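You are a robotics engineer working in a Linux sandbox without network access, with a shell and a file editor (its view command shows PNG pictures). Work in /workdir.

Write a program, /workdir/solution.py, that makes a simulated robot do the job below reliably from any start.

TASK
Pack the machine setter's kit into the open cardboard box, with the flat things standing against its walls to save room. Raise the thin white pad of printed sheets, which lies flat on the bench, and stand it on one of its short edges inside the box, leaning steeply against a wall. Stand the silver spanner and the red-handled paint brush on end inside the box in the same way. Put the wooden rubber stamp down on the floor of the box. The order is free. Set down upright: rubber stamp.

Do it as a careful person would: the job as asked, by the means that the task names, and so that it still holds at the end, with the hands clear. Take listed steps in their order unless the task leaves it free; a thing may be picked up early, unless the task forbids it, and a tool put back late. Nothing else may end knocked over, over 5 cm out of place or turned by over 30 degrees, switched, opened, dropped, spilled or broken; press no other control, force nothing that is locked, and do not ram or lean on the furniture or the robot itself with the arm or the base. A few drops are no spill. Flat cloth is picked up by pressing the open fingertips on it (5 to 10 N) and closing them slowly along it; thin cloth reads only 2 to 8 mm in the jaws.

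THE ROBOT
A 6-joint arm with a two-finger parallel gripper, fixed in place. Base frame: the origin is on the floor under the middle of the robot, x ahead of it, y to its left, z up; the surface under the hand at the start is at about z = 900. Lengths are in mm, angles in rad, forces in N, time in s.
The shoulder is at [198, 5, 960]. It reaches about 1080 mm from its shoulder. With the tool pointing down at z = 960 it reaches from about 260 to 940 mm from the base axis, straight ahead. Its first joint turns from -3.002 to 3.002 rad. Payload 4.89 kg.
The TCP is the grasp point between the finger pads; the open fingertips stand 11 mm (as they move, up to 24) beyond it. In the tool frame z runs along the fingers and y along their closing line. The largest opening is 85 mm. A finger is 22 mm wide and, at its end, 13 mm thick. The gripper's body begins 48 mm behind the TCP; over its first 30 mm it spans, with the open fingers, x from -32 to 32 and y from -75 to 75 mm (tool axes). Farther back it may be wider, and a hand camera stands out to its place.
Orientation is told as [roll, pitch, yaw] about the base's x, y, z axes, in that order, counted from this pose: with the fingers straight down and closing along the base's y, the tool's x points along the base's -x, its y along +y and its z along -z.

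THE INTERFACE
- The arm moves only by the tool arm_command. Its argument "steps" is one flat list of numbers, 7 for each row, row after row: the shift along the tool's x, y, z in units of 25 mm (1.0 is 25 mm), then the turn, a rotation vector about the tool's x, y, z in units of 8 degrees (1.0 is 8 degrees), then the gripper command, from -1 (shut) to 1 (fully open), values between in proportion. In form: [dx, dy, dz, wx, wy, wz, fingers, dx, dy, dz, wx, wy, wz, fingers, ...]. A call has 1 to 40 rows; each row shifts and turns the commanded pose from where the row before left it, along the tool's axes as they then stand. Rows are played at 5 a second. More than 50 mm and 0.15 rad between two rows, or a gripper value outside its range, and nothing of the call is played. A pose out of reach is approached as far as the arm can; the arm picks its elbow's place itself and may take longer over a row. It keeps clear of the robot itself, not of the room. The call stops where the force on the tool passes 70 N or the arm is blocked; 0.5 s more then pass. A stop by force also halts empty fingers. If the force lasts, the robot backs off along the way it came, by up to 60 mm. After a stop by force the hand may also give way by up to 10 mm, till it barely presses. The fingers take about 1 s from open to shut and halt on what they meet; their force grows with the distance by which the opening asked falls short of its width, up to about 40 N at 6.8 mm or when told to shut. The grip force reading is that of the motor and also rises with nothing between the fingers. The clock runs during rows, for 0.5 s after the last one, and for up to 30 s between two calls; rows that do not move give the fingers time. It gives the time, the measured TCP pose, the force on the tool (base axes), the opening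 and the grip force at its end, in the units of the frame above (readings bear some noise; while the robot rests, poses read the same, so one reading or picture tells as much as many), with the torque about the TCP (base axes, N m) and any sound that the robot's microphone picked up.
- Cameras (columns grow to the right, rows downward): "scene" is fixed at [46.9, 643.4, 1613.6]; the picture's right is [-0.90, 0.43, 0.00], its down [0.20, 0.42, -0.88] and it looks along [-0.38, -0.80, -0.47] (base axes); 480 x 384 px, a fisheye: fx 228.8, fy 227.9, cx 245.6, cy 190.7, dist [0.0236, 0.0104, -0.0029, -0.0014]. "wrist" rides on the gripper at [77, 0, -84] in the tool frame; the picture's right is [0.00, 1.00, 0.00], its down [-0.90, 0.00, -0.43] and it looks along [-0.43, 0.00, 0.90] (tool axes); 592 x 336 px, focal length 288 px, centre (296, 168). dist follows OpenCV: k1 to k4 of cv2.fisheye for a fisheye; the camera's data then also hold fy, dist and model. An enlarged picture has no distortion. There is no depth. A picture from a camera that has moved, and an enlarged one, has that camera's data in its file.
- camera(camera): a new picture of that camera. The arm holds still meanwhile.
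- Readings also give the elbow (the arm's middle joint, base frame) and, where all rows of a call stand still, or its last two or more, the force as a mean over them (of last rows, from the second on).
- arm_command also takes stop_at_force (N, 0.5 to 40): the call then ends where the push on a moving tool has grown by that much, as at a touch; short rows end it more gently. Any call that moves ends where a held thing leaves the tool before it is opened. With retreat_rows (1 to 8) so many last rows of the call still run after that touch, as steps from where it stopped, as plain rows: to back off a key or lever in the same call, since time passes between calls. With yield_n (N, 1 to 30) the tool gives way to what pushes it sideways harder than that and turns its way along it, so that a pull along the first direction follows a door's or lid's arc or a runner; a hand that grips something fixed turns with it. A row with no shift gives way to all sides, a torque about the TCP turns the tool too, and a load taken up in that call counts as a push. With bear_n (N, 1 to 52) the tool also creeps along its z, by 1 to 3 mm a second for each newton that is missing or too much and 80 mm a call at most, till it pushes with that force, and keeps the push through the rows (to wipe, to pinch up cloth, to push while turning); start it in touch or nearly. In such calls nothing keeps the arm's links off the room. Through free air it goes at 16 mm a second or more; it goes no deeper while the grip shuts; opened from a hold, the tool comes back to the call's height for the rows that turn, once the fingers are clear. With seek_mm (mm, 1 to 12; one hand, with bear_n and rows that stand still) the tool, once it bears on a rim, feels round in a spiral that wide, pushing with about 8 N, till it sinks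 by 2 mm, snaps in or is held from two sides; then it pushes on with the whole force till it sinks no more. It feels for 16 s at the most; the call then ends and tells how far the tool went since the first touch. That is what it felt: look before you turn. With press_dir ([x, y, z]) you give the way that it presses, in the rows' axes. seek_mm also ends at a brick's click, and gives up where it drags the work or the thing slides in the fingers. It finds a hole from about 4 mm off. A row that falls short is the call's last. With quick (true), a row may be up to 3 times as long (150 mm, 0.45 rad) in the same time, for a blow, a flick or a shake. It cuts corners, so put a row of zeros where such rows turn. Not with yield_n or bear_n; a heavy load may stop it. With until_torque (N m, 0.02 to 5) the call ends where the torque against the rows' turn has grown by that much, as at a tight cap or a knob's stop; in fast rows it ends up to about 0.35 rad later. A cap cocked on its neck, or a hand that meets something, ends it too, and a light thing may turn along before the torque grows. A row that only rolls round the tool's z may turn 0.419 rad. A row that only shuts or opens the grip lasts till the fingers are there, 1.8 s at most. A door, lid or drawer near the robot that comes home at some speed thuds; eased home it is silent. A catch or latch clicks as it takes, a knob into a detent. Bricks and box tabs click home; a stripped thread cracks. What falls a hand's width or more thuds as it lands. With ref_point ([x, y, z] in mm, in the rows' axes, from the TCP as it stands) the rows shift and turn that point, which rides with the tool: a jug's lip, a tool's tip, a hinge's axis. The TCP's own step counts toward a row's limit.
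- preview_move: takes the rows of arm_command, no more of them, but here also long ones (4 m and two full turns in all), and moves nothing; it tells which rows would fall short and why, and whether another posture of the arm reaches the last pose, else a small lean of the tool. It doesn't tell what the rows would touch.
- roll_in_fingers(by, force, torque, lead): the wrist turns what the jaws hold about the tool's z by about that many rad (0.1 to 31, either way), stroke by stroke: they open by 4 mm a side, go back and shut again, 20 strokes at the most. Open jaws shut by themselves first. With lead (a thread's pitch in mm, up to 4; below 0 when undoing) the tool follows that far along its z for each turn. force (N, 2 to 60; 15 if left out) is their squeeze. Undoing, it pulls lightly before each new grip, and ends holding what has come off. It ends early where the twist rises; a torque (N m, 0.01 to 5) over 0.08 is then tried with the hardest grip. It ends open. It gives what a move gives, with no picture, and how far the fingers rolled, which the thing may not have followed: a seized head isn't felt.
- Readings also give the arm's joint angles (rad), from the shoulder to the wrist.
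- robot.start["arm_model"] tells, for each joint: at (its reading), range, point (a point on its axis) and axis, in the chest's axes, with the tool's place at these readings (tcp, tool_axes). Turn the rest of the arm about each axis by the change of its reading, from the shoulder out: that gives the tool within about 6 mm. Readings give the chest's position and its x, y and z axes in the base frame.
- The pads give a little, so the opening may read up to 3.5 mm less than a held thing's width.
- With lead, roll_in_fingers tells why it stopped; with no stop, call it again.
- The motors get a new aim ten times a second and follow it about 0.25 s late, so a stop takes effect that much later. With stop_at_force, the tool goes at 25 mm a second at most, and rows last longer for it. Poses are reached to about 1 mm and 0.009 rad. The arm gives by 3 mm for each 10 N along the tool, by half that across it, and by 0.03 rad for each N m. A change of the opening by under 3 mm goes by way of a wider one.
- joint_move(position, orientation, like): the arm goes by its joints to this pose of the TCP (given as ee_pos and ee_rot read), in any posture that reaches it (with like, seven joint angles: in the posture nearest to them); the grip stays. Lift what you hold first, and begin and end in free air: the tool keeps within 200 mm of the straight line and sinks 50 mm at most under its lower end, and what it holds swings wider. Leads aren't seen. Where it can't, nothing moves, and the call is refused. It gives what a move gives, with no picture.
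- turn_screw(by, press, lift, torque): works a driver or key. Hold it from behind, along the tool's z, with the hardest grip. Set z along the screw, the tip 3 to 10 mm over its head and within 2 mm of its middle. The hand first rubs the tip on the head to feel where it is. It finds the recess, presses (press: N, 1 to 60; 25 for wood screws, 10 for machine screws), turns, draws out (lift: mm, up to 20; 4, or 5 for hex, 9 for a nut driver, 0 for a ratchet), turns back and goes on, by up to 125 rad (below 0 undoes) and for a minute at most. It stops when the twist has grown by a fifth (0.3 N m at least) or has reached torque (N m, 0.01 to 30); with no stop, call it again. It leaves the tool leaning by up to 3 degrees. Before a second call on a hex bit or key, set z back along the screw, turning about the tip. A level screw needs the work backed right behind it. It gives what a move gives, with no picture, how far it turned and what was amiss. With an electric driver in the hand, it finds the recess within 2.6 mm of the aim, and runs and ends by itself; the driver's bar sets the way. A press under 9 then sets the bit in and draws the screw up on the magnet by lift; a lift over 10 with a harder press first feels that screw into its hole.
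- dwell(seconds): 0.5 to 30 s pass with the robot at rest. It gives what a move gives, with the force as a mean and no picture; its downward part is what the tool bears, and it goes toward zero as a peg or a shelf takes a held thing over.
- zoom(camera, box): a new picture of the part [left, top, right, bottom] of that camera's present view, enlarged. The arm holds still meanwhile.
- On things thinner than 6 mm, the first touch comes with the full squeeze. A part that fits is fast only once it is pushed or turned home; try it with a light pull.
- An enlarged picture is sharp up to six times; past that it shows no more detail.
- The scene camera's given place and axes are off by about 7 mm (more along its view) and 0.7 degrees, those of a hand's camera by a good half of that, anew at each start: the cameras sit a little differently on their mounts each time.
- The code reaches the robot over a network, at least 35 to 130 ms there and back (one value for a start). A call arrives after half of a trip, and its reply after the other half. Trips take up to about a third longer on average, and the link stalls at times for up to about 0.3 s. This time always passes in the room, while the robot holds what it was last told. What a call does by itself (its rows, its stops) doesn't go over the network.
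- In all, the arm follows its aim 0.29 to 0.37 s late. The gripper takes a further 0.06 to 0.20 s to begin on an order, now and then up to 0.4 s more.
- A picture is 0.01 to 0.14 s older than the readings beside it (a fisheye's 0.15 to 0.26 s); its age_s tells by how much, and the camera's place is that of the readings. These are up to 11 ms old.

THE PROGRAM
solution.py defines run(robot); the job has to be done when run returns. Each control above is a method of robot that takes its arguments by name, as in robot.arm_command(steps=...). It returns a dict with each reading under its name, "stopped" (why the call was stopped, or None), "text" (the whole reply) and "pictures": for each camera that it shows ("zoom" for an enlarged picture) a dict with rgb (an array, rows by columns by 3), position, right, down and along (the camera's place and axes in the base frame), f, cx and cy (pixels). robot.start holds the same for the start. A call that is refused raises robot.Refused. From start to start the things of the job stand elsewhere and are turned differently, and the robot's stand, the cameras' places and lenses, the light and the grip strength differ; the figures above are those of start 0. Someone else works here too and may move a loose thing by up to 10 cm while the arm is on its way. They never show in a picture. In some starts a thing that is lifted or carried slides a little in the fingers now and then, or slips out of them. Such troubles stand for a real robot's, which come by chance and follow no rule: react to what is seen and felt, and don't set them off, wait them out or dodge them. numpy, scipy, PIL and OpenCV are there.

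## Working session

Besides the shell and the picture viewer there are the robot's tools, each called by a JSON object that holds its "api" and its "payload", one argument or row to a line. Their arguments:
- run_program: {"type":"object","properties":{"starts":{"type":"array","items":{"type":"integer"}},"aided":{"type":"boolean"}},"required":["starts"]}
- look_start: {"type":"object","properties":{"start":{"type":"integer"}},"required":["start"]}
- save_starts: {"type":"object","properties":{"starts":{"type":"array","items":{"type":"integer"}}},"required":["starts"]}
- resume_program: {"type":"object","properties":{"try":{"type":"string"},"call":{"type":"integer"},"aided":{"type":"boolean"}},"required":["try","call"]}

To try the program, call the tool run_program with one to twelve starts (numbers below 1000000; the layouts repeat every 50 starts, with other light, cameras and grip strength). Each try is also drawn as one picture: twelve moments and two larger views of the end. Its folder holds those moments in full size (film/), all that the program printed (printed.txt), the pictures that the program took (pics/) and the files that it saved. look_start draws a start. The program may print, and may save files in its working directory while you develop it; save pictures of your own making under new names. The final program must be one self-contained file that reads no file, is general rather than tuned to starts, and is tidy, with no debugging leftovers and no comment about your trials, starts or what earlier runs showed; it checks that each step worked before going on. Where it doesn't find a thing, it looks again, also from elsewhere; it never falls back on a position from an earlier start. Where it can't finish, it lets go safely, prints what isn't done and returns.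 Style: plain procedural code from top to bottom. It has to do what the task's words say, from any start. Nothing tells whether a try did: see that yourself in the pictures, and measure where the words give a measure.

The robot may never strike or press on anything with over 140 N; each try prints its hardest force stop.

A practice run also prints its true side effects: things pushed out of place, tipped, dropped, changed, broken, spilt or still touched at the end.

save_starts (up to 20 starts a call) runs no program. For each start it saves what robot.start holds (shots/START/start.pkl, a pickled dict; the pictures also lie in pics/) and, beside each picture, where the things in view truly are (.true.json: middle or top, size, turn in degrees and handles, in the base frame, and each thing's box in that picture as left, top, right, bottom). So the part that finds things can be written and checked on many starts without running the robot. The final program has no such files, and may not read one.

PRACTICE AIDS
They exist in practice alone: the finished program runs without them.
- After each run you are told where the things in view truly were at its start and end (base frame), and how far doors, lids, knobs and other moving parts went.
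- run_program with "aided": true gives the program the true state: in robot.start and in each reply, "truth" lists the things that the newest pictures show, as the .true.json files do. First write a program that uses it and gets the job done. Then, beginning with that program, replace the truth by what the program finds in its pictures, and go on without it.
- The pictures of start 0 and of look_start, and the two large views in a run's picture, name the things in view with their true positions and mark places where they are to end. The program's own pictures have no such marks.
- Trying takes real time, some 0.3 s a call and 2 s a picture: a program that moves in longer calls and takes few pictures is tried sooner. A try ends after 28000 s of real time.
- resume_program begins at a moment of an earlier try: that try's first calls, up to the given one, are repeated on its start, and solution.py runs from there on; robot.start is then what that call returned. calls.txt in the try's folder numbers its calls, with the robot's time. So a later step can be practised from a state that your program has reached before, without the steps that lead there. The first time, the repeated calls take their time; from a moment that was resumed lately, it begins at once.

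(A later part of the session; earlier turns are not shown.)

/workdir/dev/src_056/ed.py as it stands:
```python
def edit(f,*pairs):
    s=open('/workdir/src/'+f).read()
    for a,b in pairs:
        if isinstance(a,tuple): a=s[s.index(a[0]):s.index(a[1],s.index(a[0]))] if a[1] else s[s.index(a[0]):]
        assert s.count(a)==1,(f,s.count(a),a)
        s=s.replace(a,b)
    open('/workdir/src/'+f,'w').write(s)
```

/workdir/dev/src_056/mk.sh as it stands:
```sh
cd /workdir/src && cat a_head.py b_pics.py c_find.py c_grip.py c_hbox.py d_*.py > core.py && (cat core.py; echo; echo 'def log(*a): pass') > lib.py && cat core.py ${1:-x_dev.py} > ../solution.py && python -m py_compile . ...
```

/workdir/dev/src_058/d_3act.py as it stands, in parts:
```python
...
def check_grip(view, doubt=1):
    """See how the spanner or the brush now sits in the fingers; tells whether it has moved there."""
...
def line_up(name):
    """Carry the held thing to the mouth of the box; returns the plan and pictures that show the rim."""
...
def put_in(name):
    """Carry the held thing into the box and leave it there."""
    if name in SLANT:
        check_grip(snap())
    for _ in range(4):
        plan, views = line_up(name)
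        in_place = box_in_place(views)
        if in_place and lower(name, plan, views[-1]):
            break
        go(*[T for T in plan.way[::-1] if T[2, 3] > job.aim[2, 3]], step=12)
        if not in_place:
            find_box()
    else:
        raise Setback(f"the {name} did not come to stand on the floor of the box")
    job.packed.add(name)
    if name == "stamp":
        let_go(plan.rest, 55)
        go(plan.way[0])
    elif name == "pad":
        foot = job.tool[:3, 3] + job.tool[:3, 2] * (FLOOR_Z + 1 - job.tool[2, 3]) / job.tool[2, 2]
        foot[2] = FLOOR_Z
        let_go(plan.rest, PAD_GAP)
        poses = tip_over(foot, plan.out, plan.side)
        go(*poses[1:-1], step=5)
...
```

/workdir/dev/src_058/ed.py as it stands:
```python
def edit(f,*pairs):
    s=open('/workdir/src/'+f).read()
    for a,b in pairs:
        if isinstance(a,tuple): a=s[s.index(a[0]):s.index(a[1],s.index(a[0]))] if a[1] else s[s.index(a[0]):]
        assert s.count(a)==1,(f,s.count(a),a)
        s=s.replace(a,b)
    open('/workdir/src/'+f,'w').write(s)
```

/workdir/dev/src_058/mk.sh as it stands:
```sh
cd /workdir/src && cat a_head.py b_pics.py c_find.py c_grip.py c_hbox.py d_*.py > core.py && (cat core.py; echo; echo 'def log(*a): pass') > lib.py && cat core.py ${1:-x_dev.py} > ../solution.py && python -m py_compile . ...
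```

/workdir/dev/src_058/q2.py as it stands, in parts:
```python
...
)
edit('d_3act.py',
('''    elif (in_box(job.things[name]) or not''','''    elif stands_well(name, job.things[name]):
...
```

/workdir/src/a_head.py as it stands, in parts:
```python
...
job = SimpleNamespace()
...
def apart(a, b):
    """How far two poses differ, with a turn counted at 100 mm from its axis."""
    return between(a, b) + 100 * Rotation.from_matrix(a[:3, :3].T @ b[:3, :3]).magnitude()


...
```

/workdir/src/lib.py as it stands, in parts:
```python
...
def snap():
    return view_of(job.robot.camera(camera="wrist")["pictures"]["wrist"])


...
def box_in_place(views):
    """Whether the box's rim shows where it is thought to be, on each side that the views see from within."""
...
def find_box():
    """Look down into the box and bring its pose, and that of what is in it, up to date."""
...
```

View /workdir/tmp.png

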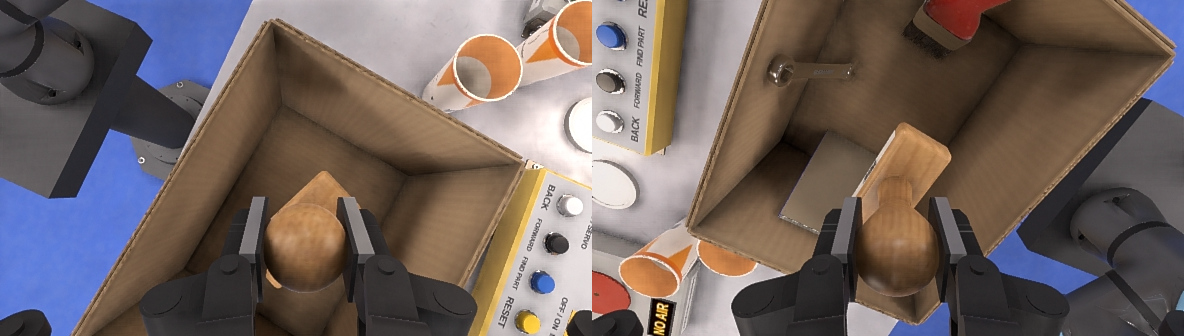

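```bash
cd /workdir/src; PYTHONPATH=. python - <<'E'
from ed import edit
edit('d_3act.py',("""        check_grip(snap())
    for _ in range(4):
        plan, views = line_up(name)
        in_place = box_in_place(views)
""","""        check_grip(snap())
    confirmed = False
    for _ in range(4):
        plan, views = line_up(name)
        in_place = confirmed or box_in_place(views)
"""),("""        if not in_place:
            find_box()
    else:
""","""        if not in_place:
            expected = job.box
            find_box()
            confirmed = apart(job.box, expected) < 8
    else:
"""))
E
sh mk.sh; grep -n "SLIP\|setback" ../runs/058_start378/log.txt | cut -c1-200; tail -5 ../runs/058_start378/log.txt | cut -c1-200
```

```text
12: 141.7 call42 SLIP stamp [-18.9  -0.6  25.8] -> [-150.   -92.   -27.4] w 0.2 tilt 89 since 24.6 z 1016.4
13: 141.7 setback stamp the stamp slipped out of the fingers call42
24: 279.6 call89 SLIP stamp [-29.7  -0.2  19.6] -> [-6.8 25.2 68.8] w 0.0 tilt 89 since 14.1 z 981.6
25: 279.6 setback stamp the stamp slipped out of the fingers call89
50: 420.1 call131 SLIP brush [46.2  3.3 65.9] -> [ 127.2   25.4 1311.6] w 0.0 tilt 93 since 24.4 z 1283.1
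51: 420.1 setback brush the brush slipped out of the fingers call131
62: 540.5 setback brush the brush was not found call182
71: 665.0 setback brush the brush was not found call233
80: 792.5 setback brush the brush was not found call284
89: 900.2 setback brush the brush was not found call335
101: 971.1 call356 SLIP pad [-0.9 -0.1 74.1] -> [ 0.3 -0.3 79.2] w 5.9 tilt 98 since 19.3 z 1277.4
1116.0 inbox pad 0.60 [465.7 -465.2 978.2 y134.8] err [ 1.4 -0.4] 179.8 tilt 106 my 75 dz 0 pic151
1116.0 inbox spanner 0.51 [315.1 -316.3 991.5 y-45.2] err [ 3.  -1.7] -2.2 tilt 75 my 76 dz 1 pic151
1116.0 END {'spanner', 'stamp', 'pad'}
1116.0 cpu 383.95
1116.0 TRUE {'pad': (106, [906.0, 1050.0]), 'spanner': (75, [905.0, 1076.0]), 'brush': (0, [0.0, 17.0]), 'stamp': (0, [906.0, 984.0])}
```

{"api": "run_program", "payload": {
  "starts": [417,425,379,380,381,382,383,384,385,386,387,388],
  "aided": true
}}

```text
start 417: the program ran to its end; ended at 580 s after 194 calls; force stops 0; side effects: none; picture: runs/059_start417/film.png
truly, at the start (base frame, mm): pad of moulding recipe sheets middle [521.0, -27.0, 903.0], turned 133.0 degrees; open cardboard box middle [253.0, -406.0, 1000.0], turned -44.0 degrees; spanner middle [879.0, 231.0, 904.0], turned 77.0 degrees; paint brush middle [773.0, -104.0, 908.0], turned -27.0 degrees; rubber stamp middle [122.0, -957.0, 939.0], turned 142.0 degrees; carton top [253.0, -403.0, 906.0], turned -44.0 degrees
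truly, at the end (base frame, mm): pad of moulding recipe sheets middle [361.0, -508.0, 978.0], turned -44.0 degrees; open cardboard box middle [283.0, -436.0, 1000.0], turned -44.0 degrees; spanner middle [253.0, -506.0, 991.0], turned 49.0 degrees; paint brush middle [209.0, -361.0, 1014.0], turned -43.0 degrees; rubber stamp middle [270.0, -422.0, 945.0], turned -147.0 degrees; carton top [283.0, -433.0, 906.0], turned -44.0 degrees; plastic cup middle [516.0, -346.0, 953.0], turned -150.0 degrees
truly, parts that move: tester ram slides from 0 (shut) to 58 (open) mm: 0 at the start, 0 to 0 on the way, 0 at the end; kitchen scale tare button slides from 0 (shut) to 2 (open) mm: -0 at the start, -0 to -0 on the way, -0 at the end; green test key slides from 0 (shut) to 3 (open) mm: -0 at the start, -0 to -0 on the way, -0 at the end; yellow reset key slides from 0 (shut) to 3 (open) mm: -0 at the start, -0 to -0 on the way, -0 at the end; blue find part key slides from 0 (shut) to 3 (open) mm: -0 at the start, -0 to -0 on the way, -0 at the end; green belt on key slides from 0 (shut) to 3 (open) mm: -0 at the start, -0 to -0 on the way, -0 at the end; black forward key slides from 0 (shut) to 3 (open) mm: -0 at the start, -0 to -0 on the way, -0 at the end; red belt off key slides from 0 (shut) to 3 (open) mm: -0 at the start, -0 to -0 on the way, -0 at the end
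 269.6 setback brush the brush slipped out of the fingers call85
 506.6 setback spanner the spanner slipped out of the fingers call167
4 packed

start 425: the program ran to its end; ended at 440 s after 157 calls; force stops 0; side effects: none; picture: runs/059_start425/film.png
truly, at the start (base frame, mm): pad of moulding recipe sheets middle [451.0, 379.0, 903.0], turned 129.0 degrees; open cardboard box middle [570.0, -68.0, 1000.0], turned 83.0 degrees; paint brush middle [640.0, 486.0, 908.0], turned 114.0 degrees; rubber stamp middle [860.0, -499.0, 939.0], turned -65.0 degrees
truly, at the end (base frame, mm): pad of moulding recipe sheets middle [579.0, 40.0, 978.0], turned 83.0 degrees; open cardboard box middle [570.0, -65.0, 1000.0], turned 83.0 degrees; spanner middle [555.0, -172.0, 991.0], turned 85.0 degrees; paint brush middle [637.0, -75.0, 1013.0], turned 175.0 degrees; rubber stamp middle [553.0, -43.0, 945.0], turned 68.0 degrees; carton top [567.0, -67.0, 906.0], turned 83.0 degrees; cup lid middle [657.0, -305.0, 1004.0], turned -85.0 degrees
truly, parts that move: tester ram slides from 0 (shut) to 58 (open) mm: 0 at the start, 0 to 0 on the way, 0 at the end; kitchen scale tare button slides from 0 (shut) to 2 (open) mm: -0 at the start, -0 to -0 on the way, -0 at the end; green test key slides from 0 (shut) to 3 (open) mm: -0 at the start, -0 to -0 on the way, -0 at the end; feed handwheel turns from 0 (shut) to 360 (open) degrees: -0 at the start, -0 to -0 on the way, -0 at the end; red belt off key slides from 0 (shut) to 3 (open) mm: -0 at the start, -0 to -0 on the way, -0 at the end; red emergency stop button slides from 0 (shut) to 6 (open) mm: 0 at the start, 0 to 0 on the way, 0 at the end; red main switch turns from -90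 (shut) to 0 (open) degrees: 0 at the start, 0 to 0 on the way, 0 at the end; yellow reset key slides from 0 (shut) to 3 (open) mm: -0 at the start, -0 to -0 on the way, -0 at the end
4 packed

start 379: the program ran to its end; ended at 518 s after 193 calls; force stops 0; side effects: none; picture: runs/059_start379/film.png
truly, at the start (base frame, mm): pad of moulding recipe sheets middle [501.0, 204.0, 903.0], turned 67.0 degrees; open cardboard box middle [660.0, -76.0, 1000.0], turned 13.0 degrees; spanner middle [486.0, 698.0, 904.0], turned -61.0 degrees; paint brush middle [655.0, 478.0, 908.0], turned -134.0 degrees; rubber stamp middle [538.0, -655.0, 939.0], turned -161.0 degrees
truly, at the end (base frame, mm): pad of moulding recipe sheets middle [547.0, -94.0, 978.0], turned 12.0 degrees; open cardboard box middle [656.0, -75.0, 1000.0], turned 12.0 degrees; spanner middle [755.0, -52.0, 990.0], turned -166.0 degrees; paint brush middle [639.0, -6.0, 1013.0], turned -77.0 degrees; rubber stamp middle [652.0, -74.0, 945.0], turned 11.0 degrees; cup lid middle [717.0, -305.0, 1004.0], turned -85.0 degrees; plastic cup middle [742.0, 170.0, 953.0], turned -105.0 degrees
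truly, parts that move: tester ram slides from 0 (shut) to 58 (open) mm: 0 at the start, 0 to 0 on the way, 0 at the end; kitchen scale tare button slides from 0 (shut) to 2 (open) mm: -0 at the start, -0 to -0 on the way, -0 at the end; green test key slides from 0 (shut) to 3 (open) mm: -0 at the start, -0 to -0 on the way, -0 at the end; feed handwheel turns from 0 (shut) to 360 (open) degrees: -0 at the start, -0 to -0 on the way, -0 at the end; red main switch turns from -90 (shut) to 0 (open) degrees: 0 at the start, 0 to 0 on the way, 0 at the end; top drawer slides from 0 (shut) to 360 (open) mm: 0 at the start, 0 to 0 on the way, 0 at the end; middle drawer slides from 0 (shut) to 360 (open) mm: 0 at the start, 0 to 0 on the way, 0 at the end; black forward key slides from 0 (shut) to 3 (open) mm: -0 at the start, -0 to -0 on the way, -0 at the end
 375.3 setback spanner the spanner slipped out of the fingers call138
 410.5 setback spanner the spanner slipped out of the fingers call152
 447.6 setback spanner the spanner slipped out of the fingers call166
4 packed

start 380: the program ran to its end; ended at 475 s after 179 calls; force stops 0; side effects: none; picture: runs/059_start380/film.png
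truly, at the start (base frame, mm): pad of moulding recipe sheets middle [507.0, 162.0, 903.0], turned -156.0 degrees; open cardboard box middle [543.0, -53.0, 1000.0], turned 0.0 degrees; spanner middle [516.0, 722.0, 904.0], turned 10.0 degrees; paint brush middle [501.0, 377.0, 908.0], turned -86.0 degrees
truly, at the end (base frame, mm): pad of moulding recipe sheets middle [652.0, -47.0, 978.0], turned 0.0 degrees; open cardboard box middle [546.0, -53.0, 1000.0], turned 0.0 degrees; spanner middle [545.0, -127.0, 991.0], turned 87.0 degrees; paint brush middle [445.0, -51.0, 1013.0], turned 1.0 degrees; rubber stamp middle [542.0, -50.0, 945.0], turned -2.0 degrees; cup lid middle [681.0, -305.0, 1004.0], turned -85.0 degrees; plastic cup middle [681.0, -305.0, 953.0], turned -85.0 degrees
truly, parts that move: tester ram slides from 0 (shut) to 58 (open) mm: 0 at the start, 0 to 0 on the way, 0 at the end; kitchen scale tare button slides from 0 (shut) to 2 (open) mm: -0 at the start, -0 to -0 on the way, -0 at the end; green test key slides from 0 (shut) to 3 (open) mm: -0 at the start, -0 to -0 on the way, -0 at the end; feed handwheel turns from 0 (shut) to 360 (open) degrees: -0 at the start, -0 to -0 on the way, -0 at the end; red main switch turns from -90 (shut) to 0 (open) degrees: 0 at the start, 0 to 0 on the way, 0 at the end; black mode switch turns from 0 (shut) to 60 (open) degrees: 0 at the start, 0 to 0 on the way, 0 at the end; red emergency stop button slides from 0 (shut) to 6 (open) mm: 0 at the start, 0 to 0 on the way, 0 at the end; top drawer slides from 0 (shut) to 360 (open) mm: 0 at the start, 0 to 0 on the way, 0 at the end
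 175.7 setback brush the brush slipped out of the fingers call70
 405.3 setback spanner the spanner slipped out of the fingers call152
4 packed

start 381: the program ran to its end; ended at 372 s after 126 calls; force stops 0; side effects: none; picture: runs/059_start381/film.png
truly, at the start (base frame, mm): pad of moulding recipe sheets middle [566.0, -163.0, 903.0], turned 103.0 degrees; open cardboard box middle [303.0, -456.0, 1000.0], turned -40.0 degrees; spanner middle [818.0, -29.0, 904.0], turned 72.0 degrees; paint brush middle [692.0, 101.0, 908.0], turned -120.0 degrees; carton top [303.0, -452.0, 906.0], turned -40.0 degrees
truly, at the end (base frame, mm): pad of moulding recipe sheets middle [388.0, -521.0, 978.0], turned -40.0 degrees; open cardboard box middle [304.0, -457.0, 1000.0], turned -40.0 degrees; spanner middle [259.0, -513.0, 991.0], turned 56.0 degrees; paint brush middle [229.0, -387.0, 1013.0], turned -39.0 degrees; rubber stamp middle [302.0, -453.0, 945.0], turned 141.0 degrees
truly, parts that move: tester ram slides from 0 (shut) to 58 (open) mm: 0 at the start, 0 to 0 on the way, 0 at the end; kitchen scale tare button slides from 0 (shut) to 2 (open) mm: -0 at the start, -0 to -0 on the way, -0 at the end; green test key slides from 0 (shut) to 3 (open) mm: -0 at the start, -0 to -0 on the way, -0 at the end; yellow reset key slides from 0 (shut) to 3 (open) mm: -0 at the start, -0 to -0 on the way, -0 at the end; green belt on key slides from 0 (shut) to 3 (open) mm: -0 at the start, -0 to -0 on the way, -0 at the end; blue find part key slides from 0 (shut) to 3 (open) mm: -0 at the start, -0 to -0 on the way, -0 at the end; feed handwheel turns from 0 (shut) to 360 (open) degrees: -0 at the start, -0 to -0 on the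 way, -0 at the end; red belt off key slides from 0 (shut) to 3 (open) mm: -0 at the start, -0 to -0 on the way, -0 at the end
4 packed

start 382: the program ran to its end; ended at 461 s after 171 calls; force stops 0; side effects: none; picture: runs/059_start382/film.png
truly, at the start (base frame, mm): pad of moulding recipe sheets middle [546.0, -240.0, 903.0], turned 65.0 degrees; open cardboard box middle [414.0, -488.0, 1000.0], turned -45.0 degrees; spanner middle [828.0, -16.0, 904.0], turned 135.0 degrees; paint brush middle [745.0, -106.0, 908.0], turned -45.0 degrees
truly, at the end (base frame, mm): pad of moulding recipe sheets middle [333.0, -417.0, 978.0], turned 135.0 degrees; open cardboard box middle [416.0, -490.0, 1000.0], turned -45.0 degrees; spanner middle [496.0, -562.0, 992.0], turned 140.0 degrees; paint brush middle [467.0, -436.0, 1014.0], turned -136.0 degrees; rubber stamp middle [411.0, -490.0, 945.0], turned 130.0 degrees; blue find part key middle [599.0, -620.0, 952.0], slid to -0.0 (shut 0.0, open 3.0); black forward key middle [634.0, -585.0, 952.0], slid to -0.0 (shut 0.0, open 3.0); yellow reset key middle [564.0, -655.0, 952.0], slid to -0.0 (shut 0.0, open 3.0); plastic cup middle [687.0, -446.0, 953.0], turned -150.0 degrees; white back key middle [670.0, -549.0, 952.0], slid to -0.0 (shut 0.0, open 3.0)
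truly, parts that move: tester ram slides from 0 (shut) to 58 (open) mm: 0 at the start, 0 to 0 on the way, 0 at the end; kitchen scale tare button slides from 0 (shut) to 2 (open) mm: -0 at the start, -0 to -0 on the way, -0 at the end; blue air valve turns from 0 (shut) to 90 (open) degrees: 0 at the start, 0 to 0 on the way, 0 at the end; green test key slides from 0 (shut) to 3 (open) mm: -0 at the start, -0 to -0 on the way, -0 at the end; black forward key slides from 0 (shut) to 3 (open) mm: -0 at the start, -0 to -0 on the way, -0 at the end; green belt on key slides from 0 (shut) to 3 (open) mm: -0 at the start, -0 to -0 on the way, -0 at the end; yellow reset key slides from 0 (shut) to 3 (open) mm: -0 at the start, -0 to -0 on the way, -0 at the end; red belt off key slides from 0 (shut) to 3 (open) mm: -0 at the start, -0 to -0 on the way, -0 at the end
solution.py:2575: RuntimeWarning: invalid value encountered in arccos
  T=a.tool@a.grip; tl=np.degrees(np.arccos(T[2,2]))
 172.5 setback brush the brush slipped out of the fingers call61
 202.6 setback brush the brush slipped out of the fingers call75
 340.1 setback pad the pad slipped out of the fingers call123
4 packed

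start 383: the program ran to its end; ended at 399 s after 141 calls; force stops 0; side effects: none; picture: runs/059_start383/film.png
truly, at the start (base frame, mm): pad of moulding recipe sheets middle [383.0, 158.0, 903.0], turned -89.0 degrees; open cardboard box middle [480.0, -94.0, 1000.0], turned -170.0 degrees; spanner middle [501.0, 742.0, 904.0], turned -154.0 degrees; paint brush middle [571.0, 477.0, 908.0], turned 50.0 degrees; rubber stamp middle [387.0, -543.0, 939.0], turned -148.0 degrees
truly, at the end (base frame, mm): pad of moulding recipe sheets middle [376.0, -111.0, 978.0], turned -170.0 degrees; open cardboard box middle [479.0, -94.0, 1000.0], turned -170.0 degrees; spanner middle [470.0, -21.0, 991.0], turned -79.0 degrees; paint brush middle [579.0, -78.0, 1013.0], turned -168.0 degrees; rubber stamp middle [481.0, -95.0, 945.0], turned -171.0 degrees
truly, parts that move: blue find part key slides from 0 (shut) to 3 (open) mm: -0 at the start, -0 to -0 on the way, -0 at the end; black forward key slides from 0 (shut) to 3 (open) mm: -0 at the start, -0 to -0 on the way, -0 at the end; yellow reset key slides from 0 (shut) to 3 (open) mm: -0 at the start, -0 to -0 on the way, -0 at the end; white back key slides from 0 (shut) to 3 (open) mm: -0 at the start, -0 to -0 on the way, -0 at the end; tester ram slides from 0 (shut) to 58 (open) mm: 0 at the start, 0 to 0 on the way, 0 at the end; kitchen scale tare button slides from 0 (shut) to 2 (open) mm: -0 at the start, -0 to -0 on the way, -0 at the end; blue air valve turns from 0 (shut) to 90 (open) degrees: 0 at the start, 0 to 0 on the way, 0 at the end; green test key slides from 0 (shut) to 3 (open) mm: -0 at the start, -0 to -0 on the way, -0 at the end
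4 packed

start 384: the program ran to its end; ended at 449 s after 155 calls; force stops 0; side effects: none; picture: runs/059_start384/film.png
truly, at the start (base frame, mm): pad of moulding recipe sheets middle [603.0, -35.0, 903.0], turned 159.0 degrees; open cardboard box middle [348.0, -402.0, 1000.0], turned 129.0 degrees; spanner middle [839.0, 45.0, 904.0], turned 35.0 degrees; paint brush middle [805.0, -104.0, 908.0], turned 47.0 degrees; rubber stamp middle [103.0, -991.0, 939.0], turned -12.0 degrees; carton top [347.0, -405.0, 906.0], turned 129.0 degrees
truly, at the end (base frame, mm): pad of moulding recipe sheets middle [409.0, -496.0, 978.0], turned -51.0 degrees; open cardboard box middle [351.0, -403.0, 1000.0], turned 129.0 degrees; spanner middle [291.0, -452.0, 991.0], turned 42.0 degrees; paint brush middle [431.0, -392.0, 1014.0], turned -140.0 degrees; rubber stamp middle [336.0, -389.0, 945.0], turned 114.0 degrees; carton top [350.0, -406.0, 906.0], turned 129.0 degrees; plastic cup middle [589.0, -348.0, 953.0], turned -150.0 degrees
truly, parts that move: tester ram slides from 0 (shut) to 58 (open) mm: 0 at the start, 0 to 0 on the way, 0 at the end; kitchen scale tare button slides from 0 (shut) to 2 (open) mm: -0 at the start, -0 to -0 on the way, -0 at the end; blue air valve turns from 0 (shut) to 90 (open) degrees: 0 at the start, 0 to 0 on the way, 0 at the end; green test key slides from 0 (shut) to 3 (open) mm: -0 at the start, -0 to -0 on the way, -0 at the end; black forward key slides from 0 (shut) to 3 (open) mm: -0 at the start, -0 to -0 on the way, -0 at the end; green belt on key slides from 0 (shut) to 3 (open) mm: -0 at the start, -0 to -0 on the way, -0 at the end; yellow reset key slides from 0 (shut) to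 3 (open) mm: -0 at the start, -0 to -0 on the way, -0 at the end; red belt off key slides from 0 (shut) to 3 (open) mm: -0 at the start, -0 to -0 on the way, -0 at the end
4 packed

start 385: the program ran to its end; ended at 827 s after 308 calls; force stops 0; side effects: none; picture: runs/059_start385/film.png
truly, at the start (base frame, mm): pad of moulding recipe sheets middle [462.0, 258.0, 903.0], turned 175.0 degrees; open cardboard box middle [507.0, -177.0, 1000.0], turned -92.0 degrees; spanner middle [471.0, 737.0, 904.0], turned -135.0 degrees; paint brush middle [569.0, 466.0, 908.0], turned 148.0 degrees; rubber stamp middle [462.0, -504.0, 939.0], turned -129.0 degrees; carton top [510.0, -175.0, 906.0], turned -92.0 degrees
truly, at the end (base frame, mm): pad of moulding recipe sheets middle [513.0, -68.0, 978.0], turned 88.0 degrees; open cardboard box middle [507.0, -176.0, 1000.0], turned -92.0 degrees; spanner middle [435.0, -174.0, 991.0], turned -5.0 degrees; paint brush middle [511.0, -275.0, 1013.0], turned 86.0 degrees; rubber stamp middle [508.0, -175.0, 945.0], turned 91.0 degrees; cup lid middle [697.0, -355.0, 1004.0], turned -85.0 degrees
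truly, parts that move: black forward key slides from 0 (shut) to 3 (open) mm: -0 at the start, -0 to -0 on the way, -0 at the end; white back key slides from 0 (shut) to 3 (open) mm: -0 at the start, -0 to -0 on the way, -0 at the end; blue find part key slides from 0 (shut) to 3 (open) mm: -0 at the start, -0 to -0 on the way, -0 at the end; tester ram slides from 0 (shut) to 58 (open) mm: 0 at the start, 0 to 0 on the way, 0 at the end; kitchen scale tare button slides from 0 (shut) to 2 (open) mm: -0 at the start, -0 to -0 on the way, -0 at the end; green test key slides from 0 (shut) to 3 (open) mm: -0 at the start, -0 to -0 on the way, -0 at the end; feed handwheel turns from 0 (shut) to 360 (open) degrees: -0 at the start, -0 to -0 on the way, -0 at the end; red emergency stop button slides from 0 (shut) to 6 (open) mm: 0 at the start, 0 to 0 on the way, 0 at the end
 112.8 setback stamp the stamp slipped out of the fingers call44
 267.0 setback brush the brush slipped out of the fingers call98
 437.1 setback pad the pad slipped out of the fingers call160
 587.4 setback spanner the spanner slipped out of the fingers call212
 662.3 setback spanner the spanner slipped out of the fingers call241
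 688.4 setback spanner the spanner slipped out of the fingers call253
4 packed

start 386: the program ran to its end; ended at 545 s after 205 calls; force stops 0; side effects: none; picture: runs/059_start386/film.png
truly, at the start (base frame, mm): pad of moulding recipe sheets middle [692.0, -234.0, 903.0], turned -64.0 degrees; open cardboard box middle [405.0, -577.0, 1000.0], turned -44.0 degrees; spanner middle [890.0, 162.0, 904.0], turned 11.0 degrees; paint brush middle [834.0, -92.0, 908.0], turned -41.0 degrees; rubber stamp middle [72.0, -710.0, 939.0], turned -9.0 degrees
truly, at the end (base frame, mm): pad of moulding recipe sheets middle [320.0, -498.0, 978.0], turned -44.0 degrees; open cardboard box middle [396.0, -579.0, 1000.0], turned -44.0 degrees; spanner middle [467.0, -651.0, 990.0], turned 136.0 degrees; paint brush middle [325.0, -607.0, 1014.0], turned 40.0 degrees; rubber stamp middle [396.0, -575.0, 945.0], turned -42.0 degrees; cup lid middle [355.0, -786.0, 1004.0], turned -130.0 degrees; yellow reset key middle [599.0, -691.0, 952.0], slid to -0.0 (shut 0.0, open 3.0); blue find part key middle [634.0, -655.0, 952.0], slid to -0.0 (shut 0.0, open 3.0); green belt on key middle [539.0, -751.0, 952.0], slid to -0.0 (shut 0.0, open 3.0)
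truly, parts that move: tester ram slides from 0 (shut) to 58 (open) mm: 0 at the start, 0 to 0 on the way, 0 at the end; kitchen scale tare button slides from 0 (shut) to 2 (open) mm: -0 at the start, -0 to -0 on the way, -0 at the end; green test key slides from 0 (shut) to 3 (open) mm: -0 at the start, -0 to -0 on the way, -0 at the end; white back key slides from 0 (shut) to 3 (open) mm: -0 at the start, -0 to -0 on the way, -0 at the end; black forward key slides from 0 (shut) to 3 (open) mm: -0 at the start, -0 to -0 on the way, -0 at the end; yellow reset key slides from 0 (shut) to 3 (open) mm: -0 at the start, -0 to -0 on the way, -0 at the end; green belt on key slides from 0 (shut) to 3 (open) mm: -0 at the start, -0 to -0 on the way, -0 at the end; feed handwheel turns from 0 (shut) to 360 (open) degrees: -0 at the start, -0 to -0 on the way, -0 at the end
 165.2 setback brush the brush slipped out of the fingers call62
 244.9 setback brush the brush slipped out of the fingers call99
 330.2 setback brush the brush slipped out of the fingers call132
 479.7 setback spanner the spanner slipped out of the fingers call180
4 packed

start 387: the program ran to its end; ended at 363 s after 125 calls; force stops 0; side effects: none; picture: runs/059_start387/film.png
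truly, at the start (base frame, mm): pad of moulding recipe sheets middle [477.0, 206.0, 903.0], turned 50.0 degrees; open cardboard box middle [525.0, -99.0, 1000.0], turned 81.0 degrees; spanner middle [463.0, 616.0, 904.0], turned -38.0 degrees; paint brush middle [592.0, 461.0, 908.0], turned -24.0 degrees; rubber stamp middle [497.0, -627.0, 939.0], turned 178.0 degrees; carton top [522.0, -101.0, 906.0], turned 81.0 degrees
truly, at the end (base frame, mm): pad of moulding recipe sheets middle [507.0, -211.0, 978.0], turned 81.0 degrees; open cardboard box middle [525.0, -102.0, 1000.0], turned 81.0 degrees; spanner middle [596.0, -119.0, 991.0], turned 173.0 degrees; paint brush middle [541.0, -9.0, 1012.0], turned -98.0 degrees; rubber stamp middle [521.0, -104.0, 945.0], turned -100.0 degrees; cup lid middle [710.0, -340.0, 1004.0], turned -85.0 degrees
truly, parts that move: tester ram slides from 0 (shut) to 58 (open) mm: 0 at the start, 0 to 0 on the way, 0 at the end; kitchen scale tare button slides from 0 (shut) to 2 (open) mm: -0 at the start, -0 to -0 on the way, -0 at the end; green test key slides from 0 (shut) to 3 (open) mm: -0 at the start, -0 to -0 on the way, -0 at the end; feed handwheel turns from 0 (shut) to 360 (open) degrees: -0 at the start, -0 to -0 on the way, -0 at the end; green belt on key slides from 0 (shut) to 3 (open) mm: -0 at the start, -0 to -0 on the way, -0 at the end; red belt off key slides from 0 (shut) to 3 (open) mm: -0 at the start, -0 to -0 on the way, -0 at the end; red main switch turns from -90 (shut) to 0 (open) degrees: 0 at the start, 0 to 0 on the way, 0 at the end; red emergency stop button slides from 0 (shut) to 6 (open) mm: 0 at the start, 0 to 0 on the way, 0 at the end
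4 packed

start 388: the program ran to its end; ended at 418 s after 141 calls; force stops 0; side effects: none; picture: runs/059_start388/film.png
truly, at the start (base frame, mm): pad of moulding recipe sheets middle [483.0, 239.0, 903.0], turned -176.0 degrees; open cardboard box middle [566.0, -95.0, 1000.0], turned 92.0 degrees; spanner middle [504.0, 724.0, 904.0], turned 18.0 degrees; paint brush middle [580.0, 374.0, 908.0], turned 11.0 degrees; rubber stamp middle [439.0, -594.0, 939.0], turned 173.0 degrees
truly, at the end (base frame, mm): pad of moulding recipe sheets middle [555.0, 9.0, 978.0], turned 92.0 degrees; open cardboard box middle [566.0, -95.0, 1000.0], turned 92.0 degrees; spanner middle [486.0, -102.0, 991.0], turned 4.0 degrees; paint brush middle [570.0, -194.0, 1012.0], turned 91.0 degrees; rubber stamp middle [562.0, -102.0, 945.0], turned 92.0 degrees; cup lid middle [662.0, -355.0, 1004.0], turned -85.0 degrees
truly, parts that move: tester ram slides from 0 (shut) to 58 (open) mm: 0 at the start, 0 to 0 on the way, 0 at the end; kitchen scale tare button slides from 0 (shut) to 2 (open) mm: -0 at the start, -0 to -0 on the way, -0 at the end; green test key slides from 0 (shut) to 3 (open) mm: -0 at the start, -0 to -0 on the way, -0 at the end; feed handwheel turns from 0 (shut) to 360 (open) degrees: -0 at the start, -0 to -0 on the way, -0 at the end; red belt off key slides from 0 (shut) to 3 (open) mm: -0 at the start, -0 to -0 on the way, -0 at the end; green belt on key slides from 0 (shut) to 3 (open) mm: -0 at the start, -0 to -0 on the way, -0 at the end; red main switch turns from -90 (shut) to 0 (open) degrees: 0 at the start, 0 to 0 on the way, 0 at the end; yellow reset key slides from 0 (shut) to 3 (open) mm: -0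 at the start, -0 to -0 on the way, -0 at the end
4 packed
```

```bash
cd /workdir/src; python st.py 059 2>&1 | cut -c1-220 | tail -30; for d in ../runs/059_*; do echo $(basename $d) $(grep TRUE $d/log.txt | cut -c8-200); done
```

```text
     437.0 call166 SLIP pad [ 3.9 -0.1 78.3] -> [ 3.2  0.6 82. ] w 6.1 tilt 105 since 28.4 z 1058.4
     437.0 floor True 8.93
     479.7 call180 STOP the held thing left the tool rows 5 p [832.6, 150.9, 991.2] w 0.1 held spanner since 3.5
     479.7 call180 SLIP spanner [22.6 -0.7 56.6] -> [-25.3   0.9 100.6] w 0.1 tilt 1 since 3.5 z 991.2
     479.7 setback spanner the spanner slipped out of the fingers call180
     544.9 inbox spanner 0.31 [470.4 -652.9 989.6 y137.9] err [-3.8 -1. ] 1.9 tilt 74 my 71 dz -0 pic57
059_start387 363.3 st:ta br:ta pa:sl pa:pi sp:ta  pad: 106 906 1050 spanner: 76 905 1076 brush: 73 904 1120 stamp: 0 906 984
     363.3 inbox spanner 0.37 [597.7 -120.6 989.9 y171.0] err [-1.9  1.4] -2.0 tilt 76 my 72 dz -1 pic37
059_start388 417.9 st:ta br:ta br:ta pa:sl pa:pi sp:ta  pad: 107 906 1049 spanner: 77 906 1077 brush: 74 904 1121 stamp: 0 906 984
     153.4 shut 0.00 27.34
     305.8 rim [77.4 33. ]
059_start417 580.4 st:No bo:sh st:sh st:ta br:ta br:sh br:ta pa:sl pa:pi sp:ta sp:ta  pad: 105 906 1050 spanner: 75 905 1076 brush: 77 905 1123 stamp: 0 906 984
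     212.4 call66 SLIP stamp [-10.7   0.1  18.5] -> [-11.4   2.8  18.1] w 30.7 tilt 6 since 12.4 z 1190.4
     257.4 call83 SLIP brush [39.8 -0.9 70.6] -> [20.6 -1.1 81.6] w 30.0 tilt 23 since 3.2 z 993.1
     257.4 grip 0.85 [23.   0.6 -2.5 -0.5] 65.32 pic24 inhand [20.6 -1.1 81.6] model [45.8 -0.6 64.3] tilt 23 model 0
     269.6 call85 STOP the held thing left the tool rows 32 p [530.2, -117.6, 1065.0] w 0.0 held brush since 15.4
     269.6 call85 SLIP brush [20.6 -1.1 81.6] -> [-44.7   1.3 148.4] w 0.0 tilt 4 since 15.4 z 1065.0
     269.6 setback brush the brush slipped out of the fingers call85
     308.5 call98 SLIP brush [-29.2  -0.1  10.2] -> [-30.4  -0.2  12.4] w 50.8 tilt 4 since 17.8 z 959.9
     370.7 call121 SLIP brush [45.7  0.9 54.5] -> [40.9  0.6 52.3] w 28.4 tilt 78 since 30.9 z 1095.2
     506.6 call167 STOP the held thing left the tool rows 5 p [864.3, 175.7, 993.8] w 0.1 held spanner since 3.6
     506.6 call167 SLIP spanner [22.5 -0.6 56.9] -> [-27.8   0.6 102. ] w 0.1 tilt 1 since 3.6 z 993.8
     506.6 setback spanner the spanner slipped out of the fingers call167
     548.1 call181 SLIP spanner [23.4 -0.1 57.6] -> [23.3 -0.6 60.3] w 12.5 tilt 79 since 17.4 z 1279.1
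059_start425 439.7 st:ta br:sh br:ta pa:sl pa:pi sp:sh sp:ta  pad: 105 906 1050 brush: 76 905 1122 stamp: 0 906 984 spanner: 76 906 1076
     115.6 rim [94.9 96.1 38.9]
     195.2 call75 SLIP brush [41.5 -1.7 71.3] -> [22.4 -1.3 83.2] w 30.6 tilt 22 since 3.1 z 993.0
     195.2 grip 0.82 [21.3  1.4 -2.3  0.9] 60.97 pic22 inhand [22.4 -1.3 83.2] model [46.1 -0.2 65. ] tilt 22 model 0
     206.0 call77 SLIP brush [22.4 -1.3 83.2] -> [19.4 -1.7 84.8] w 30.6 tilt 79 since 13.9 z 1322.0
     206.0 grip 0.83 [ 3.3  0.9 -1.3  0.4] 9.73 pic23 inhand [19.4 -1.7 84.8] model [26.  -2.4 77.4] tilt 79 model 76
059_start379 TRUE {'pad': (74, [906.0, 1050.0]), 'spanner': (105, [905.0, 1076.0]), 'brush': (74, [904.0, 1121.0]), 'stamp': (0, [906.0, 984.0])}
059_start380 TRUE {'pad': (106, [906.0, 1050.0]), 'spanner': (77, [905.0, 1077.0]), 'brush': (75, [904.0, 1121.0]), 'stamp': (0, [906.0, 984.0])}
059_start381 TRUE {'pad': (107, [906.0, 1050.0]), 'spanner': (76, [905.0, 1076.0]), 'brush': (76, [905.0, 1122.0]), 'stamp': (0, [906.0, 984.0])}
059_start382 TRUE {'pad': (106, [906.0, 1050.0]), 'spanner': (79, [905.0, 1078.0]), 'brush': (77, [905.0, 1123.0]), 'stamp': (0, [906.0, 984.0])}
059_start383 TRUE {'pad': (107, [906.0, 1049.0]), 'spanner': (77, [906.0, 1077.0]), 'brush': (75, [904.0, 1122.0]), 'stamp': (0, [906.0, 984.0])}
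059_start384 TRUE {'pad': (106, [906.0, 1050.0]), 'spanner': (75, [905.0, 1076.0]), 'brush': (76, [905.0, 1122.0]), 'stamp': (0, [906.0, 984.0])}
059_start385 TRUE {'pad': (107, [906.0, 1050.0]), 'spanner': (75, [905.0, 1076.0]), 'brush': (75, [905.0, 1122.0]), 'stamp': (0, [906.0, 984.0])}
059_start386 TRUE {'pad': (75, [906.0, 1050.0]), 'spanner': (74, [905.0, 1075.0]), 'brush': (104, [905.0, 1122.0]), 'stamp': (0, [906.0, 984.0])}
059_start387 TRUE {'pad': (106, [906.0, 1050.0]), 'spanner': (76, [905.0, 1076.0]), 'brush': (73, [904.0, 1120.0]), 'stamp': (0, [906.0, 984.0])}
059_start388 TRUE {'pad': (107, [906.0, 1049.0]), 'spanner': (77, [906.0, 1077.0]), 'brush': (74, [904.0, 1121.0]), 'stamp': (0, [906.0, 984.0])}
059_start417 TRUE {'pad': (105, [906.0, 1050.0]), 'spanner': (75, [905.0, 1076.0]), 'brush': (77, [905.0, 1123.0]), 'stamp': (0, [906.0, 984.0])}
059_start425 TRUE {'pad': (105, [906.0, 1050.0]), 'brush': (76, [905.0, 1122.0]), 'stamp': (0, [906.0, 984.0]), 'spanner': (76, [906.0, 1076.0])}
```

```bash
cd /workdir/src; cat fin.py; python fin.py; wc ../solution.py; grep -n -i -E "truth|log\(|pickle|open\(|traceback|dbg" ../solution.py
```

```text
"""build the final solution.py (no logging) and lint it"""
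import re,ast,sys,subprocess,collections
subprocess.run('sh mk.sh',shell=True,check=True)
L=[l for l in open('core.py').read().split('\n') if not re.match(r'\s*(log\(|job\.dbg)',l)]
s='\n'.join(L).rstrip('\n')+'\n'
out=sys.argv[1] if len(sys.argv)>1 else '../solution.py'
open(out,'w').write(s); t=ast.parse(s); compile(s,out,'exec')
loads=collections.Counter(n.id for n in ast.walk(t) if isinstance(n,ast.Name) and isinstance(n.ctx,ast.Load))
for n in t.body:
    names=[n.name] if isinstance(n,(ast.FunctionDef,ast.ClassDef)) else [x.id for x in ast.walk(n) if isinstance(x,ast.Name) and isinstance(x.ctx,ast.Store)] if isinstance(n,ast.Assign) else [(a.asname or a.name) for a in n.names] if isinstance(n,(ast.Import,ast.ImportFrom)) else []
    for k in names:
        if not loads[k] and k!='run': print('unused',k)
    if isinstance(n,ast.FunctionDef):
        ld={x.id for x in ast.walk(n) if isinstance(x,ast.Name) and isinstance(x.ctx,ast.Load)}
        st={x.id for x in ast.walk(n) if isinstance(x,ast.Name) and isinstance(x.ctx,ast.Store)}|{a.arg for a in ast.walk(n) if isinstance(a,ast.arg)}
        for k in st-ld-{'_'}: print('unused local',n.name,k)
import builtins
defined={x.id for x in ast.walk(t) if isinstance(x,ast.Name) and isinstance(x.ctx,ast.Store)}|{x.name for x in ast.walk(t) if isinstance(x,(ast.FunctionDef,ast.ClassDef,ast.ExceptHandler))}|{a.arg for a in ast.walk(t) if isinstance(a,ast.arg)}|{(a.asname or a.name) for n in t.body if isinstance(n,(ast.Import,ast.ImportFrom)) for a in n.names}|set(dir(builtins))
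print('undefined',set(loads)-defined)
print(len(L),'lines; over 120:',sum(len(l)>120 for l in L),'max',max(map(len,L)))
undefined set()
2523 lines; over 120: 0 max 120
  2522  16056 118567 ../solution.py
638:    return np.log(view.rgb.astype(np.float32) + 20) - job.cast
747:    colours = np.vstack([np.log(view.rgb[::4, ::4].reshape(-1, 3) + 20.0) for view in views])
749:    pale = (np.abs(tints).max(1) < 0.12) & (colours.min(1) > np.log(140)) & (colours.max(1) < np.log(255))
```

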